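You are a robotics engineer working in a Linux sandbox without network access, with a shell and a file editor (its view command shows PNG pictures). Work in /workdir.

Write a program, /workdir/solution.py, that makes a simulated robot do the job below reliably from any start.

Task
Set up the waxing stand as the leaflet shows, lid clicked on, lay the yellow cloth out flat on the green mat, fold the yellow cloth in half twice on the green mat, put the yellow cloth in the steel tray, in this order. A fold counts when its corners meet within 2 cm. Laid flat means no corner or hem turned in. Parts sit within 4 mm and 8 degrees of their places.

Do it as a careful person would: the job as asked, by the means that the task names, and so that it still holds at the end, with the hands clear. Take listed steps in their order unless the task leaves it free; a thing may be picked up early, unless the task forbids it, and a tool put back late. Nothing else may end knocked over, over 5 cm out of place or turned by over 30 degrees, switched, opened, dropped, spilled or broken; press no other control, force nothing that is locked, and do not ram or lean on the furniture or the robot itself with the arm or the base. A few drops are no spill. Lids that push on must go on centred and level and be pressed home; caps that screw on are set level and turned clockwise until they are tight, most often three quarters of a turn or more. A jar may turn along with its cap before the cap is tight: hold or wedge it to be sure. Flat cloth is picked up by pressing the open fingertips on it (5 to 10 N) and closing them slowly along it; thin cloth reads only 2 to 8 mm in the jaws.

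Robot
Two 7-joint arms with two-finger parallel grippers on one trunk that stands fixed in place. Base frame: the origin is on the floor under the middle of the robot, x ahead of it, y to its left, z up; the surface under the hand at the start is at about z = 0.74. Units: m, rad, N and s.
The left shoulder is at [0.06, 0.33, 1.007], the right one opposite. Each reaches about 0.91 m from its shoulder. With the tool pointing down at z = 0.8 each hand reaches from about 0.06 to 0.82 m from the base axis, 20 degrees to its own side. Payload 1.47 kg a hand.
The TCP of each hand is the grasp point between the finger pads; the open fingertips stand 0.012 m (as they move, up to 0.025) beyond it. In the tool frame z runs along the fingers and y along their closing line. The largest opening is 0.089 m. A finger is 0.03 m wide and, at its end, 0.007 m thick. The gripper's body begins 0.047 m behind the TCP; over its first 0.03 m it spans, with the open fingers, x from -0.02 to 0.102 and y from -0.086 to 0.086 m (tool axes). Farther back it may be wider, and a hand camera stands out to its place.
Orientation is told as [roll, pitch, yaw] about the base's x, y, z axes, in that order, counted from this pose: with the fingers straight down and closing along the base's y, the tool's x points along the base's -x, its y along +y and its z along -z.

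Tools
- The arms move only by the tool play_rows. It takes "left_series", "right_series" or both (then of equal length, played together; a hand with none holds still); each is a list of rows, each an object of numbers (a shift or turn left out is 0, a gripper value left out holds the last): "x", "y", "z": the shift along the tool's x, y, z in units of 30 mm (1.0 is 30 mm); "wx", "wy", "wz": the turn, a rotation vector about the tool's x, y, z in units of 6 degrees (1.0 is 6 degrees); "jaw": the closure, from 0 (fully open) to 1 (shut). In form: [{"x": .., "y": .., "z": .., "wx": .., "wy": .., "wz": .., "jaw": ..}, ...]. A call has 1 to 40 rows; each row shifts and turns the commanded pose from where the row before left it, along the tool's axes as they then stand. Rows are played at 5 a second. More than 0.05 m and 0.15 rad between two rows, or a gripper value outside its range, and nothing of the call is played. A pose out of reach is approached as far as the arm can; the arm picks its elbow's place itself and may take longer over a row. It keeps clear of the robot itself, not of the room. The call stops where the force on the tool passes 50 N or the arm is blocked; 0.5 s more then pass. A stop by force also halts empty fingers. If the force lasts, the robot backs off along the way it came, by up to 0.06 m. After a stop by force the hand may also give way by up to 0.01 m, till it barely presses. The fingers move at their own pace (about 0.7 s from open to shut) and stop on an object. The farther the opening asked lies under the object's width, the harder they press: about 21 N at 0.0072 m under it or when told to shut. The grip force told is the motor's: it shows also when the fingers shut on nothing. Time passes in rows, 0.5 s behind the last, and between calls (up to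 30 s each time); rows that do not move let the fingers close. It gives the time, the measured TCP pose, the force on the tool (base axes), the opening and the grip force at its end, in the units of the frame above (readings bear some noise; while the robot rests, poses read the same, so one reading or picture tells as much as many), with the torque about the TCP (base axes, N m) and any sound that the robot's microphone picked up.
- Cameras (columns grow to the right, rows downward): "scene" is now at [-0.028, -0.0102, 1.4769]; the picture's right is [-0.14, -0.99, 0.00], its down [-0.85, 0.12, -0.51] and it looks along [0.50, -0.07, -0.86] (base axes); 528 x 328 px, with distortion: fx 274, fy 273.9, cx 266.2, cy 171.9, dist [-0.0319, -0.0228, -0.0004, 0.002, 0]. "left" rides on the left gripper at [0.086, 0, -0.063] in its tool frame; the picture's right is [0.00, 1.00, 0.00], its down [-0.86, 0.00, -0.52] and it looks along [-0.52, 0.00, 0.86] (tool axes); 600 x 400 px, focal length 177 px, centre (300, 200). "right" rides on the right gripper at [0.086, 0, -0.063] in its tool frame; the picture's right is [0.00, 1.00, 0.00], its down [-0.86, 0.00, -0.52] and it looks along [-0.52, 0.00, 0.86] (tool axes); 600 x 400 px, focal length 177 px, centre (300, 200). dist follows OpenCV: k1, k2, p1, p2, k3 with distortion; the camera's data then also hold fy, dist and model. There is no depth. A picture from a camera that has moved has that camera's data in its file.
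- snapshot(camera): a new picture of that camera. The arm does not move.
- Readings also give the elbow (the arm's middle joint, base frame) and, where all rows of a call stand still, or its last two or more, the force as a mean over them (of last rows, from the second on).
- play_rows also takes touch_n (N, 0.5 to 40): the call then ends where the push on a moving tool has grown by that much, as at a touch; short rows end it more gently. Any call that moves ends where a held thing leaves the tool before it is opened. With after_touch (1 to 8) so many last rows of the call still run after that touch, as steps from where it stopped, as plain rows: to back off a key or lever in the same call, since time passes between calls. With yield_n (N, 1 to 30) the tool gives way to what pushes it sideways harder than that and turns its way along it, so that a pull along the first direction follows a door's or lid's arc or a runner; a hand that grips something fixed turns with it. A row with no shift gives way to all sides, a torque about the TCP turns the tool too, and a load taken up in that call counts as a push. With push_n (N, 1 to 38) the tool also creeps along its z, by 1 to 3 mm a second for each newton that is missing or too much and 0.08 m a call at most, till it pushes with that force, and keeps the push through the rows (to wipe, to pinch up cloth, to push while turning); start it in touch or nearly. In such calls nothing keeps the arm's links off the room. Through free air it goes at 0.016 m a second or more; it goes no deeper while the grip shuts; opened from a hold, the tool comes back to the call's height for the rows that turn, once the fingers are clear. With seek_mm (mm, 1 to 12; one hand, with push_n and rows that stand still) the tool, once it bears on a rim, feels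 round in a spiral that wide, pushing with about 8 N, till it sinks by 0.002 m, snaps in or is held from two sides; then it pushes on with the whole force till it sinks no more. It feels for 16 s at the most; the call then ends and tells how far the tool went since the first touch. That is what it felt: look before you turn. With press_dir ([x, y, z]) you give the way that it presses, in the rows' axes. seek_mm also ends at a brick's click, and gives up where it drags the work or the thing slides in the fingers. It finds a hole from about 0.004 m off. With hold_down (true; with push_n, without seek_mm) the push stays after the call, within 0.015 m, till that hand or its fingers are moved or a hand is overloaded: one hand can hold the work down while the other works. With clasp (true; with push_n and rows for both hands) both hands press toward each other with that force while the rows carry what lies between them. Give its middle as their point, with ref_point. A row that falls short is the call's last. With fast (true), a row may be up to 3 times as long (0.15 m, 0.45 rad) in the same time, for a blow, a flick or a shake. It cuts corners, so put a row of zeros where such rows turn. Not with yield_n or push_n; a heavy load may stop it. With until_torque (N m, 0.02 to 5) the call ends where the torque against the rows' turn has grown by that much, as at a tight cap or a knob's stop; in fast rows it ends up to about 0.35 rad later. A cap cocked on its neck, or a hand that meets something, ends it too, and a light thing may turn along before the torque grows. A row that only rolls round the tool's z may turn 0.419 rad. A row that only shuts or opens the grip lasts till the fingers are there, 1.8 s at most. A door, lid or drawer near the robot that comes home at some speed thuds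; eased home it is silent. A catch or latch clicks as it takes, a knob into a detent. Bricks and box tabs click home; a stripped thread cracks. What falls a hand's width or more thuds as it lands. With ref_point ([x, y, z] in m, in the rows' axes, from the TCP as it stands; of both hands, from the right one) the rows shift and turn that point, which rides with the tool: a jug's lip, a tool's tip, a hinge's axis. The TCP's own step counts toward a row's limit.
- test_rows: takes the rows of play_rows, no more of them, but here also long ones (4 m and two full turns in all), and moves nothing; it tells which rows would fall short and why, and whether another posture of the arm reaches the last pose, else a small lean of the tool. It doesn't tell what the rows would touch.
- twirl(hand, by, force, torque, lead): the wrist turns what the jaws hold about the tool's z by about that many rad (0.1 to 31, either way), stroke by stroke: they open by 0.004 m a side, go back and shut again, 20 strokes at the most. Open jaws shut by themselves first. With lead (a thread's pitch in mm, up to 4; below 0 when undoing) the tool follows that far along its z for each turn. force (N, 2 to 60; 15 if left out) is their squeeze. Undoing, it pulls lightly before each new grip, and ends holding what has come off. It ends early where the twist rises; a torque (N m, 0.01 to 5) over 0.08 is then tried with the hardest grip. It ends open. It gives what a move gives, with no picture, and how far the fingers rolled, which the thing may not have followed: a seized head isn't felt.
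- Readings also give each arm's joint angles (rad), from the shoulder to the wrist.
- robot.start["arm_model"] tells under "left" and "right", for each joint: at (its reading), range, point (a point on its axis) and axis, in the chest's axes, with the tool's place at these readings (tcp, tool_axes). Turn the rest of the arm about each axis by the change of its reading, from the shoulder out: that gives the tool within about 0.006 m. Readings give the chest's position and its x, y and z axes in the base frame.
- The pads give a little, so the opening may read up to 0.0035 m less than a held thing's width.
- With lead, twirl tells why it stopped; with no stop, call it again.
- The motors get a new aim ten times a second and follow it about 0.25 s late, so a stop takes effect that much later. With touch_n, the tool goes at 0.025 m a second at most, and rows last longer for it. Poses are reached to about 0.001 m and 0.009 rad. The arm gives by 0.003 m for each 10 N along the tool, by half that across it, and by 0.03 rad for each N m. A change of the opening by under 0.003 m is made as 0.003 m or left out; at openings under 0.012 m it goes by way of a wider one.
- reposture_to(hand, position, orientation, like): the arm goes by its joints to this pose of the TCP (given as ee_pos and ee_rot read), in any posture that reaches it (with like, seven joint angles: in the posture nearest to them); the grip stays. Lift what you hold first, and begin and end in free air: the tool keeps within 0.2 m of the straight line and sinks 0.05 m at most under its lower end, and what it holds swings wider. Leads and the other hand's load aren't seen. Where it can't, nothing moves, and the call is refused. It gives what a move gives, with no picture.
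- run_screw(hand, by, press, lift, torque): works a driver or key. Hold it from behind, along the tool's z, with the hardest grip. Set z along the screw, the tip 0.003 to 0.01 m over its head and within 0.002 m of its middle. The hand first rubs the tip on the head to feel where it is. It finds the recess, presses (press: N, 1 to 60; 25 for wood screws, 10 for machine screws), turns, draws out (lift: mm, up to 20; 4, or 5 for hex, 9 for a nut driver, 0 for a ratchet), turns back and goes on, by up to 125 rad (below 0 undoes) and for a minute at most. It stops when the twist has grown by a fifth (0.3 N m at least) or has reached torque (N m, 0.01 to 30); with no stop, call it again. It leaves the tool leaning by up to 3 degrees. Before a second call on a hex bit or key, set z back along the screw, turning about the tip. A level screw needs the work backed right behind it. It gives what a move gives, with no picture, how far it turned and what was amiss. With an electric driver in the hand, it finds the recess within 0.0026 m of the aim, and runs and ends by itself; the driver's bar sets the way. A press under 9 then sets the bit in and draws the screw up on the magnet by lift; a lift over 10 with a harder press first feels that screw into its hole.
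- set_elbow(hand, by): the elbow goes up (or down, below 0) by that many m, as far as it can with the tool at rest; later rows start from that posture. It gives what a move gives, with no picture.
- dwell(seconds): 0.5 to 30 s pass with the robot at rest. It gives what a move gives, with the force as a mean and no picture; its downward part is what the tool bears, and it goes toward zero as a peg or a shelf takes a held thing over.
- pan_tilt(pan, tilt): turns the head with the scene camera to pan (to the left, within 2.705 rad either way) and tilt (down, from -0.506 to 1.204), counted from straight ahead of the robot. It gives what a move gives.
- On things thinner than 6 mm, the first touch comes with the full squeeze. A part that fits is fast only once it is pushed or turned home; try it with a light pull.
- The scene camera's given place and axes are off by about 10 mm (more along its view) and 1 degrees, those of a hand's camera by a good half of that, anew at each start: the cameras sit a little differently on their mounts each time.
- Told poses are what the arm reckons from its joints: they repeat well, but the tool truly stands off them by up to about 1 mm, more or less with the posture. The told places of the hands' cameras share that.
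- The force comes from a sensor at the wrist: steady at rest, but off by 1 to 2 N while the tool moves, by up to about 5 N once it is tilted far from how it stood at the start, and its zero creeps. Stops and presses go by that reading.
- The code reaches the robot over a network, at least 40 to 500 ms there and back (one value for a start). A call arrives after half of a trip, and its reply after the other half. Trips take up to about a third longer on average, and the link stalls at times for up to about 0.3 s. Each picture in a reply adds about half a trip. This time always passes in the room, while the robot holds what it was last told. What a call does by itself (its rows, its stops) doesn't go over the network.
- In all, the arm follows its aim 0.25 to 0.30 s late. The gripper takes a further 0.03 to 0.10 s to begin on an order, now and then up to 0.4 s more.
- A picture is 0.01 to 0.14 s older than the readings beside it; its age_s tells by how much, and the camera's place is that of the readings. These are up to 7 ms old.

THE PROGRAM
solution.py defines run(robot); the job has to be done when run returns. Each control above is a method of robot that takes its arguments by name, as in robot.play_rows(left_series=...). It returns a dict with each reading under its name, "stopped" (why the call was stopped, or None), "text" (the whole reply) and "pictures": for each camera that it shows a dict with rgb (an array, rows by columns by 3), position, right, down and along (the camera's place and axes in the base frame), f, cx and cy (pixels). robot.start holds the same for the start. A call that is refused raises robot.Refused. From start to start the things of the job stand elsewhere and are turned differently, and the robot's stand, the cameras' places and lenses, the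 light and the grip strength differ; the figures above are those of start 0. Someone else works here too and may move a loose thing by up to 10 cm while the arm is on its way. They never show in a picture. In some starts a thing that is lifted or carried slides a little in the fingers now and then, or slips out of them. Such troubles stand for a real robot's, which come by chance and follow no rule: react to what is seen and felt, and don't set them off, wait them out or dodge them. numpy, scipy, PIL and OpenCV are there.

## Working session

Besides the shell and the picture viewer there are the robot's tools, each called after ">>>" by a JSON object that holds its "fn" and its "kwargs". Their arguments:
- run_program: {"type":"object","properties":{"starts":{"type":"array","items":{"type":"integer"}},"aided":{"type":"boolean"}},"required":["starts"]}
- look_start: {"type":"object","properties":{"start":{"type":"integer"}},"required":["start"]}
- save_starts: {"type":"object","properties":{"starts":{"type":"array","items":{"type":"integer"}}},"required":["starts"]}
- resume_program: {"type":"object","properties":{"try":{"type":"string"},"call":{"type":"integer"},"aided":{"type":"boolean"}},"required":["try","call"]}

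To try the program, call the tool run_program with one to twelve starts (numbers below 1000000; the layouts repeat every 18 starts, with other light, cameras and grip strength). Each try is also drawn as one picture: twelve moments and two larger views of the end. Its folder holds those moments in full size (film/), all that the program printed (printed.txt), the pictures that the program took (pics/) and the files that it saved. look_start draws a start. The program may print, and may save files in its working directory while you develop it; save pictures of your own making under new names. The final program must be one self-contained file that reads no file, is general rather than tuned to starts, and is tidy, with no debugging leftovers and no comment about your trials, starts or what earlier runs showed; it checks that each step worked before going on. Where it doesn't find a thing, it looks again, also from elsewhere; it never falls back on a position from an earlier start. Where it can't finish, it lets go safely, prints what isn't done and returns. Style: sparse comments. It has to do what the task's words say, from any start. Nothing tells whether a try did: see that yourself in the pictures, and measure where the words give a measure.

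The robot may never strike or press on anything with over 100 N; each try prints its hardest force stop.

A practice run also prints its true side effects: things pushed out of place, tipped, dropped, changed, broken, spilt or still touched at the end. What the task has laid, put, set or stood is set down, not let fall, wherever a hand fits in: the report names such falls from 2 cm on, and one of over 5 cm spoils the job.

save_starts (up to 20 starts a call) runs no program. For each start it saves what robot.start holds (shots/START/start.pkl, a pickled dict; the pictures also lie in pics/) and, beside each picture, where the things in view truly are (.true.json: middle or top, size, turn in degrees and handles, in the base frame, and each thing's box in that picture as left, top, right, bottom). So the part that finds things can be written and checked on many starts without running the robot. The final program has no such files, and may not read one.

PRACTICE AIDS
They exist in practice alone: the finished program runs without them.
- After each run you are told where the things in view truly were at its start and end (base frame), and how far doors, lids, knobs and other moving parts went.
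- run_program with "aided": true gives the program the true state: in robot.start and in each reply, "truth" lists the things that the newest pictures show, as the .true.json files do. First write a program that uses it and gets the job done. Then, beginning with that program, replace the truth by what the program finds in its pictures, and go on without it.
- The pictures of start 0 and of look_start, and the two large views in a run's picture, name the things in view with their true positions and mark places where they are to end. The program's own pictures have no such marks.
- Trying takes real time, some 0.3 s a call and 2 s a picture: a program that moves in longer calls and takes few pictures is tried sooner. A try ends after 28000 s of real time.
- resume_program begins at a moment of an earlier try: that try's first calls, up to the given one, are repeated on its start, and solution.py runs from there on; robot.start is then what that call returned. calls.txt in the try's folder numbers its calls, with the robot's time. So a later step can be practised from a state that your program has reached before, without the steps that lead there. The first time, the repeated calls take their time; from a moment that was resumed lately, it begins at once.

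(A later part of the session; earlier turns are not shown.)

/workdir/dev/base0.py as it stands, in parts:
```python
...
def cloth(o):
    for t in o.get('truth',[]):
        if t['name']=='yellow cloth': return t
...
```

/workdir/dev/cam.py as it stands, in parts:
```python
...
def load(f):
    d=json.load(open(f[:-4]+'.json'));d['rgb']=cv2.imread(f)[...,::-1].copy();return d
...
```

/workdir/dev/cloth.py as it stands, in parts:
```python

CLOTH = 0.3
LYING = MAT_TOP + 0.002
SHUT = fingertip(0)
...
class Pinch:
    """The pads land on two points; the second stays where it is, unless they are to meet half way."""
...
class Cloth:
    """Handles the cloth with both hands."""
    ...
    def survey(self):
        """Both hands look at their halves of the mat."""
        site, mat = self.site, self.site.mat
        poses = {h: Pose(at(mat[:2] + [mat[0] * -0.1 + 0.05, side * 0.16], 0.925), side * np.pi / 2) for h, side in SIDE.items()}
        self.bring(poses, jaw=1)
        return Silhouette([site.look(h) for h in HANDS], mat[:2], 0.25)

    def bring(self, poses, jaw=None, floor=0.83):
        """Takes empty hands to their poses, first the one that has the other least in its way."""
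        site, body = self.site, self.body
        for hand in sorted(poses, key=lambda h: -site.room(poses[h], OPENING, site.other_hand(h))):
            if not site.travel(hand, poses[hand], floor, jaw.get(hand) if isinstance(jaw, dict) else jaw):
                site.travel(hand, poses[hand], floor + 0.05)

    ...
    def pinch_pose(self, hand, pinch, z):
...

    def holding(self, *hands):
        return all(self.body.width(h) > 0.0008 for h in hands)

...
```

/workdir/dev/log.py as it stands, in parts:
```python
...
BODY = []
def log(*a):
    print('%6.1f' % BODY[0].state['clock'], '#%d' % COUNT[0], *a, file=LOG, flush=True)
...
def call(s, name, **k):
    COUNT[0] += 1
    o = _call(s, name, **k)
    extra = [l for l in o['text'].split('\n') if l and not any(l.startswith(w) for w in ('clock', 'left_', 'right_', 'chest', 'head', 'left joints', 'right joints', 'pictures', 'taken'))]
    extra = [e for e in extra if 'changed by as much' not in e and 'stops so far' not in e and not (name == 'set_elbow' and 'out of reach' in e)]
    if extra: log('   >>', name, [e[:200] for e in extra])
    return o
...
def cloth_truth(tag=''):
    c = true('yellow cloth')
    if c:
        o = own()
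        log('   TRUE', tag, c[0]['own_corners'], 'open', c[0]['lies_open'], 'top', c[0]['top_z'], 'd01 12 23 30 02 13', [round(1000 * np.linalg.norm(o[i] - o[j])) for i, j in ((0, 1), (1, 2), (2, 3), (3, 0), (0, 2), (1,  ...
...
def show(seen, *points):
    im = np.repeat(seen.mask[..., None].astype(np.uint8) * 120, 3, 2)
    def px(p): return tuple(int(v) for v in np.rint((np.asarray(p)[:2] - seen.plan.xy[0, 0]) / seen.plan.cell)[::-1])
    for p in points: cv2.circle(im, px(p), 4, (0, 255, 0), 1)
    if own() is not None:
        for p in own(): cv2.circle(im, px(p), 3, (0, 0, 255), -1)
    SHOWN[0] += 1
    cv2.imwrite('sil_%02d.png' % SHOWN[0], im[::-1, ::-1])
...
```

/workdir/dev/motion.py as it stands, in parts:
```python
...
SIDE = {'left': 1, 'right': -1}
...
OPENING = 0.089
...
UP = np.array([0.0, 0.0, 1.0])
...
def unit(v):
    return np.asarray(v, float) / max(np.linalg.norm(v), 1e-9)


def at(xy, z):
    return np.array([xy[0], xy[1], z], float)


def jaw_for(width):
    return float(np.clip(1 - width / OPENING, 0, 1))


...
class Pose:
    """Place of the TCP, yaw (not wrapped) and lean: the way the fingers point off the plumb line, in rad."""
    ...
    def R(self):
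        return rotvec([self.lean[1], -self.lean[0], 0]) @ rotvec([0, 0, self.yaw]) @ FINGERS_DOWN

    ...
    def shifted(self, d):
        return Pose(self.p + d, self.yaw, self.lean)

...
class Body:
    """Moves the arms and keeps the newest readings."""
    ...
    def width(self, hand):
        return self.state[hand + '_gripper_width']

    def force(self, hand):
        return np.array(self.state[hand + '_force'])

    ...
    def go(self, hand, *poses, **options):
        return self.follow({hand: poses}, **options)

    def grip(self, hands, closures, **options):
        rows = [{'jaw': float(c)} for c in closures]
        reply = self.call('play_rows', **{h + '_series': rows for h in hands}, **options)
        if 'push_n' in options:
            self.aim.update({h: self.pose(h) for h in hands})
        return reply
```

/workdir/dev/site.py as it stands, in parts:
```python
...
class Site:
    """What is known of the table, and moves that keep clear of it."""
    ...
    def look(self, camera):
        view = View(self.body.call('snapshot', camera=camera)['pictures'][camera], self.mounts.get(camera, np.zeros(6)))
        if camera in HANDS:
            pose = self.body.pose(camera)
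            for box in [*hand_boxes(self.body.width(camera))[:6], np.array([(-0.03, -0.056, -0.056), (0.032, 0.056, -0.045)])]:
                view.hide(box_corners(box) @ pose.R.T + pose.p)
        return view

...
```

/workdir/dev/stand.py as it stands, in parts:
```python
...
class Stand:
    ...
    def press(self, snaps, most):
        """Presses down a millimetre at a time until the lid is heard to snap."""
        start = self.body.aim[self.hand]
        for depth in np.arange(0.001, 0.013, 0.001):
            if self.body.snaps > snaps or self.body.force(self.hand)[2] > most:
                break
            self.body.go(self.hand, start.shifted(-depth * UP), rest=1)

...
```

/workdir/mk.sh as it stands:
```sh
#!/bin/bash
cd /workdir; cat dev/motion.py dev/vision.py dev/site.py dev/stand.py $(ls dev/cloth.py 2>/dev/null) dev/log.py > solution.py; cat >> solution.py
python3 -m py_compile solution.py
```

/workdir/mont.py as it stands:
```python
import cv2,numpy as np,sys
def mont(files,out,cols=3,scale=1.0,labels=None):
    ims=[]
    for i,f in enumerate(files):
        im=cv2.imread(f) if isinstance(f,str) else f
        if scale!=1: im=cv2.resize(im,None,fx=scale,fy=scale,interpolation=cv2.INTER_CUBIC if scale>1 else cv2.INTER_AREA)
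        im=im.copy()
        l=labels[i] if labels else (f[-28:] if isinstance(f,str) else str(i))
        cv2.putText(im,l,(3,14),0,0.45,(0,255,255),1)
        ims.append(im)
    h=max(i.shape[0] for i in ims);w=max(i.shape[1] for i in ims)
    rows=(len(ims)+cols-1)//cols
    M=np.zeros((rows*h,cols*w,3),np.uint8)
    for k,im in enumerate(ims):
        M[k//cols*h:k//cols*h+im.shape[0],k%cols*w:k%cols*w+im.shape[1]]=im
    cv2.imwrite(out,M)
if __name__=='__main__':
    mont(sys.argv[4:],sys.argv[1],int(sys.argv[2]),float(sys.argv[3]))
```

View /workdir/v/a.png

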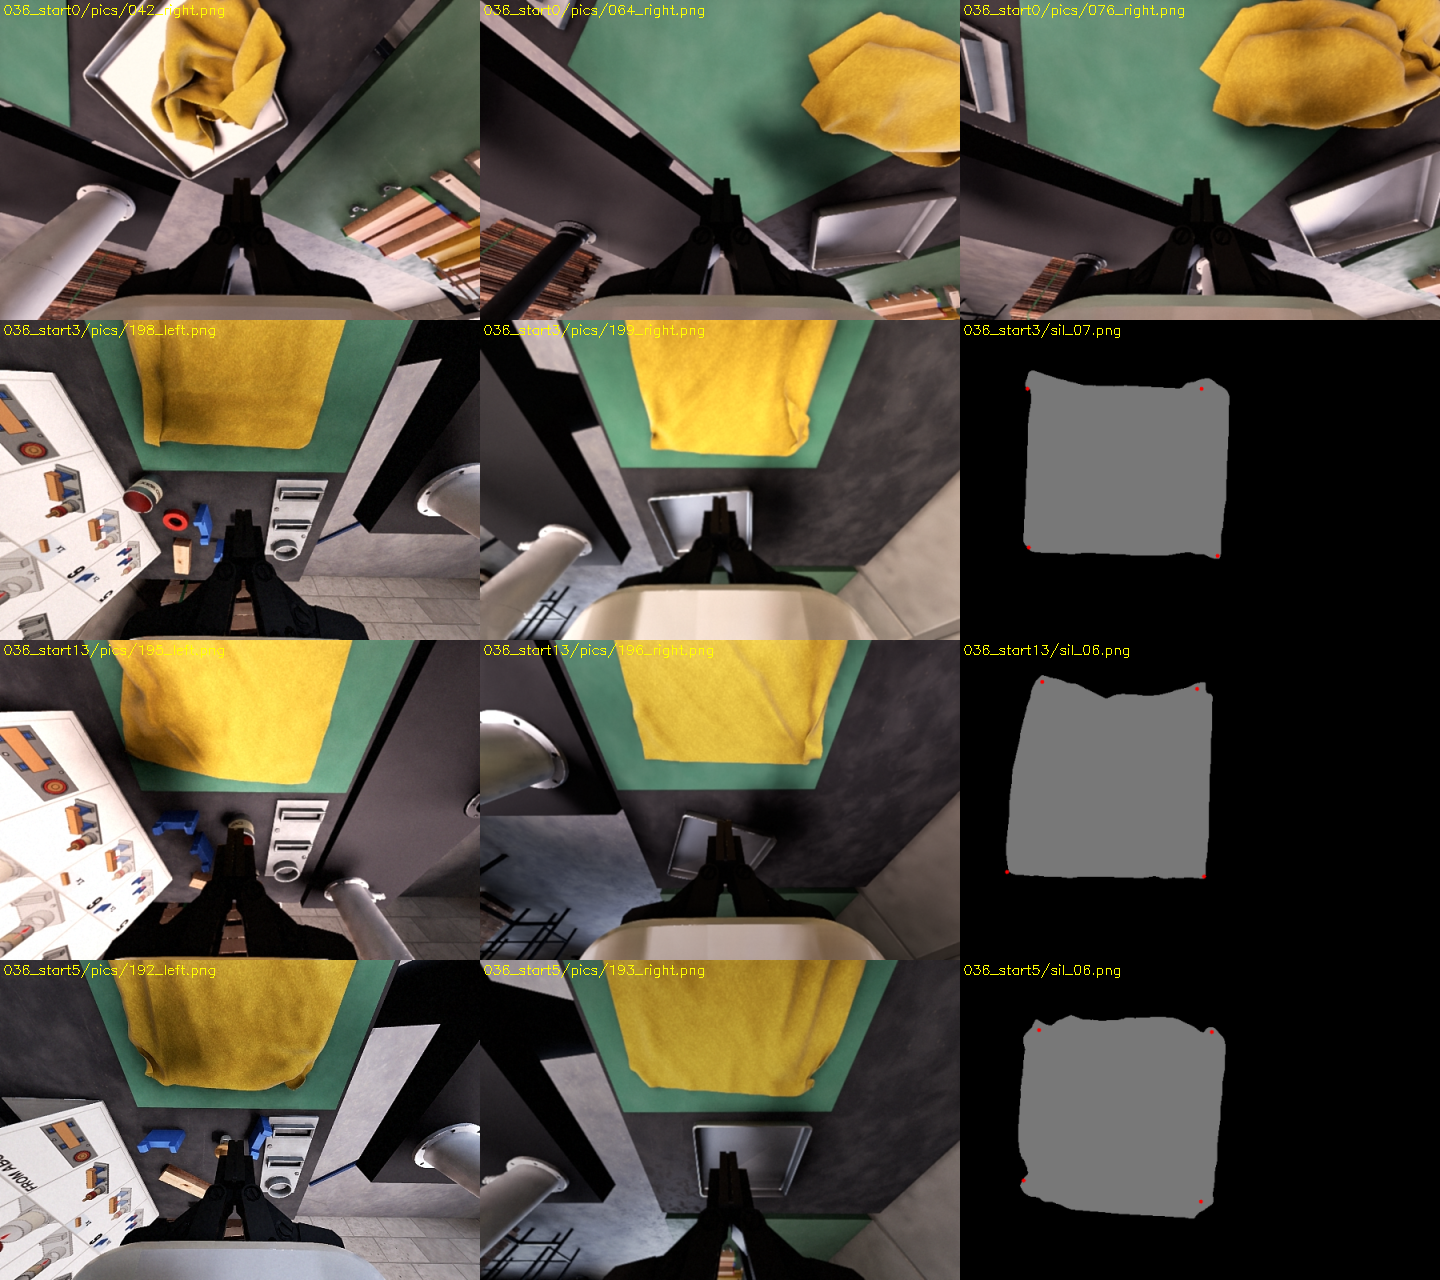

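```bash
cd /workdir; tail -3 runs/036_start13/calls.txt; cat >> dev/log.py <<'E'
def resume(robot, run):
    b = Body(robot); site = Site(b)
    vars(site).update(pickle.load(open(f'/workdir/runs/{run}/site.pkl', 'rb')))
    return b, site, Cloth(site)
def refresh(cam='scene'):
    BODY[0].call('snapshot', camera=cam)
E
python3 - <<'E'
s=open('dev/cloth.py').read()
s=s.replace("CLOTH = 0.3\n","CLOTH = 0.32\n")
s=s.replace("""        poses = {h: Pose(at(mat[:2] + [mat[0] * -0.1 + 0.05, side * 0.16], 0.925), side * np.pi / 2) for h, side in SIDE.items()}
""","""        poses = {h: Pose(at(mat[:2] + [0.05 - 0.1 * mat[0], side * 0.16], 0.945), side * np.pi / 2, (0, -side * 0.18))
                 for h, side in SIDE.items()}
""")
s=s.replace("""    def holding(self, *hands):""","""    def press(self, hand, pose, jaw, push):
        \"\"\"Sets the fingertips down; gives the options that keep them pressed.\"\"\"
        body = self.body
        body.go(hand, pose, step=0.02, rest=1)
        pressing = dict(push_n=push, press_dir=[float(v) for v in -pose.R[2]])
        for _ in range(3):
            body.grip([hand], [jaw] * 7, **pressing)
            if body.force(hand)[2] > push / 2:
                break
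        return pressing

    def slide(self, hand, shift, jaws, pressing):
        body = self.body
        step = dict(zip('xyz', map(float, body.aim[hand].R.T @ at(shift, 0) / len(jaws) / 0.03)))
        rows = [dict(step, jaw=float(j)) for j in jaws]
        body.call('play_rows', **{hand + '_series': rows + [{'jaw': float(jaws[-1])}] * 2}, **pressing)
        body.aim[hand] = body.pose(hand)

    def iron(self, hand, start, end, push=5, yaw=None):
        \"\"\"One pad holds the cloth at start while the other strokes it as far as end.\"\"\"
        way, narrow = unit(end - start), 0.014
        pose = self.pinch_pose(hand, Pinch(start + narrow * way, start, yaw), LYING + 0.004)
        self.bring({hand: pose.shifted(0.04 * UP)}, jaw_for(narrow))
        pressing = self.press(hand, pose, jaw_for(narrow), push)
        wide = min(OPENING, np.linalg.norm(end - start))
        self.slide(hand, way * (wide - narrow) / 2, np.linspace(jaw_for(narrow), jaw_for(wide), 11)[1:], pressing)
        log('ironed', self.body.aim[hand].p, self.body.force(hand), self.body.width(hand))
        self.body.go(hand, self.body.aim[hand].shifted(0.05 * UP), step=0.02)

    def drag(self, hand, start, shift, push=4, yaw=None):
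        way = unit(shift)
        pose = self.pinch_pose(hand, Pinch(start + 0.0005 * way, start - 0.0005 * way, yaw), LYING + 0.004)
        self.bring({hand: pose.shifted(0.04 * UP)}, 1)
        pressing = self.press(hand, pose, 1, push)
        self.slide(hand, shift, [1] * int(np.linalg.norm(shift) / 0.006 + 2), pressing)
        log('dragged', self.body.aim[hand].p, self.body.force(hand))
        self.body.go(hand, self.body.aim[hand].shifted(0.05 * UP), step=0.02)

    def holding(self, *hands):""")
open('dev/cloth.py','w').write(s)
E
./mk.sh <<'E'
def run(robot):
    b,site,c=resume(robot,'036_start13')
    seen=c.survey();log('share',seen.share,seen.whole);cloth_truth();show(seen)
    for h,side in SIDE.items():
        tip,ins=seen.tip(unit([1,side]));ins=-unit([1,side]);log(tip,ins)
        c.drag(h,tip+0.045*ins,np.array([0.005,side*(0.04 if h=='left' else 0.012)]),yaw=side*1.6);site.look(h);cloth_truth()
    seen=c.survey();log('share',seen.share,seen.whole);cloth_truth();show(seen)
    for h,side in SIDE.items():
        tip,ins=seen.tip(unit([1,side]));ins=-unit([1,side]);log(tip,ins)
        c.iron(h,tip+0.065*ins,tip-0.024*ins,yaw=side*2.3);site.look(h);cloth_truth()
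    seen=c.survey();log('share',seen.share,seen.whole);cloth_truth();show(seen)
E
```

```text
161 302.5 s set_elbow
162 302.6 s snapshot
163 302.8 s snapshot
```

>>> {"fn": "resume_program", "kwargs": {"try": "runs/036_start13", "call": 163, "aided": true}}

```text
start 13: the program ran to its end; ended at 369 s after 39 calls; force stops 0; side effects: none; picture: runs/037_start13/film.png
truly, at the start (base frame, m): wax pot middle [0.39, 0.065, 0.769], turned 144.0 degrees; felt dauber middle [0.352, 0.239, 0.777], turned 171.0 degrees; billet rest middle [0.474, 0.129, 0.767], turned 16.0 degrees; billet rest middle [0.513, 0.044, 0.767], turned 92.0 degrees; sample billet middle [0.462, 0.292, 0.752], turned -26.0 degrees; pot lid middle [0.39, 0.167, 0.748], turned 93.0 degrees; yellow cloth middle [0.413, -0.595, 0.763], its own corners [[0.402, -0.554, 0.745], [0.33, -0.658, 0.774], [0.407, -0.618, 0.774], [0.544, -0.546, 0.741]], 28% lying open; green mat top [0.385, -0.205, 0.743], turned -90.0 degrees; wax tray top [0.385, -0.585, 0.744], turned -110.0 degrees; steel tray middle [0.385, -0.585, 0.752], turned -110.0 degrees; leaflet middle [0.706, 0.082, 0.873], turned -84.0 degrees
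truly, at the end (base frame, m): wax pot middle [0.39, 0.065, 0.769], turned 144.0 degrees; felt dauber middle [0.352, 0.239, 0.777], turned 171.0 degrees; billet rest middle [0.474, 0.129, 0.767], turned 16.0 degrees; billet rest middle [0.513, 0.044, 0.767], turned 92.0 degrees; sample billet middle [0.462, 0.292, 0.752], turned -26.0 degrees; pot lid middle [0.39, 0.167, 0.748], turned 93.0 degrees; yellow cloth middle [0.438, -0.205, 0.745], its own corners [[0.285, -0.048, 0.744], [0.586, -0.061, 0.759], [0.58, -0.348, 0.744], [0.284, -0.349, 0.748]], 94% lying open; green mat top [0.385, -0.205, 0.743], turned -90.0 degrees; wax tray top [0.385, -0.585, 0.744], turned -110.0 degrees; steel tray middle [0.385, -0.585, 0.752], turned -110.0 degrees; leaflet middle [0.706, 0.082, 0.873], turned -84.0 degrees
```

```bash
cd /workdir; cat > lg.sh <<'E'
#!/bin/bash
# lg.sh rundir [full]
if [ -n "$2" ]; then sed -E 's/d01 12 23 30 02 13//' $1/log.txt | cut -c1-250; else sed -E 's/TRUE +[a-z]* ?\[\[.*\]\]/T/; s/d01 12 23 30 02 13//' $1/log.txt | cut -c1-200; fi
E
chmod +x lg.sh; ./lg.sh runs/037_start13 1; python3 mont.py v/a.png 3 0.8 $(ls runs/037_start13/pics/*.png | tail -n 8)
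```

```text
 306.7 #4 share 0.8765527343750001 True
 306.7 #4    TRUE  [[0.271, -0.03, 0.744], [0.568, -0.085, 0.759], [0.557, -0.327, 0.75], [0.264, -0.338, 0.748]] open 0.89 top 0.771  [302, 242, 293, 308, 412, 396]
 306.7 #4 [ 0.575  -0.0784] [-0.7071 -0.7071]
 317.3 #8 dragged [ 0.5479 -0.0743  0.769 ] [ 0.  -3.1  4. ]
 318.6 #10    TRUE  [[0.271, -0.03, 0.744], [0.568, -0.049, 0.759], [0.561, -0.329, 0.743], [0.264, -0.338, 0.748]] open 0.96 top 0.759  [298, 281, 297, 308, 417, 420]
 318.6 #10 [ 0.5626 -0.3372] [-0.7071  0.7071]
 327.5 #14 dragged [ 0.5366 -0.3154  0.7686] [-1.6  2.2  5.5]
 328.8 #16    TRUE  [[0.271, -0.032, 0.744], [0.569, -0.055, 0.759], [0.561, -0.329, 0.744], [0.265, -0.339, 0.748]] open 0.96 top 0.759  [299, 275, 296, 307, 415, 416]
 337.6 #21 share 0.9468554687500002 True
 337.6 #21    TRUE  [[0.271, -0.032, 0.744], [0.569, -0.055, 0.759], [0.561, -0.329, 0.744], [0.265, -0.339, 0.748]] open 0.96 top 0.759  [299, 275, 296, 307, 415, 416]
 337.6 #21 [ 0.5761 -0.05  ] [-0.7071 -0.7071]
 347.5 #25 ironed [ 0.5621 -0.0655  0.7565] [0.  0.  3.5] 0.0893
 348.8 #27    TRUE  [[0.271, -0.032, 0.744], [0.578, -0.046, 0.759], [0.561, -0.329, 0.744], [0.265, -0.339, 0.748]] open 0.97 top 0.759  [308, 284, 296, 307, 415, 429]
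 348.8 #27 [ 0.5719 -0.3374] [-0.7071  0.7071]
 358.3 #31 ironed [ 0.5565 -0.3245  0.7565] [-0.1 -0.3  1.8] 0.0889
 359.8 #33    TRUE  [[0.285, -0.048, 0.744], [0.586, -0.061, 0.759], [0.58, -0.348, 0.744], [0.284, -0.349, 0.748]] open 0.94 top 0.759  [302, 287, 296, 301, 421, 417]
 368.5 #39 share 0.9382128906250001 True
 368.5 #39    TRUE  [[0.285, -0.048, 0.744], [0.586, -0.061, 0.759], [0.58, -0.348, 0.744], [0.284, -0.349, 0.748]] open 0.94 top 0.759  [302, 287, 296, 301, 421, 417]
```

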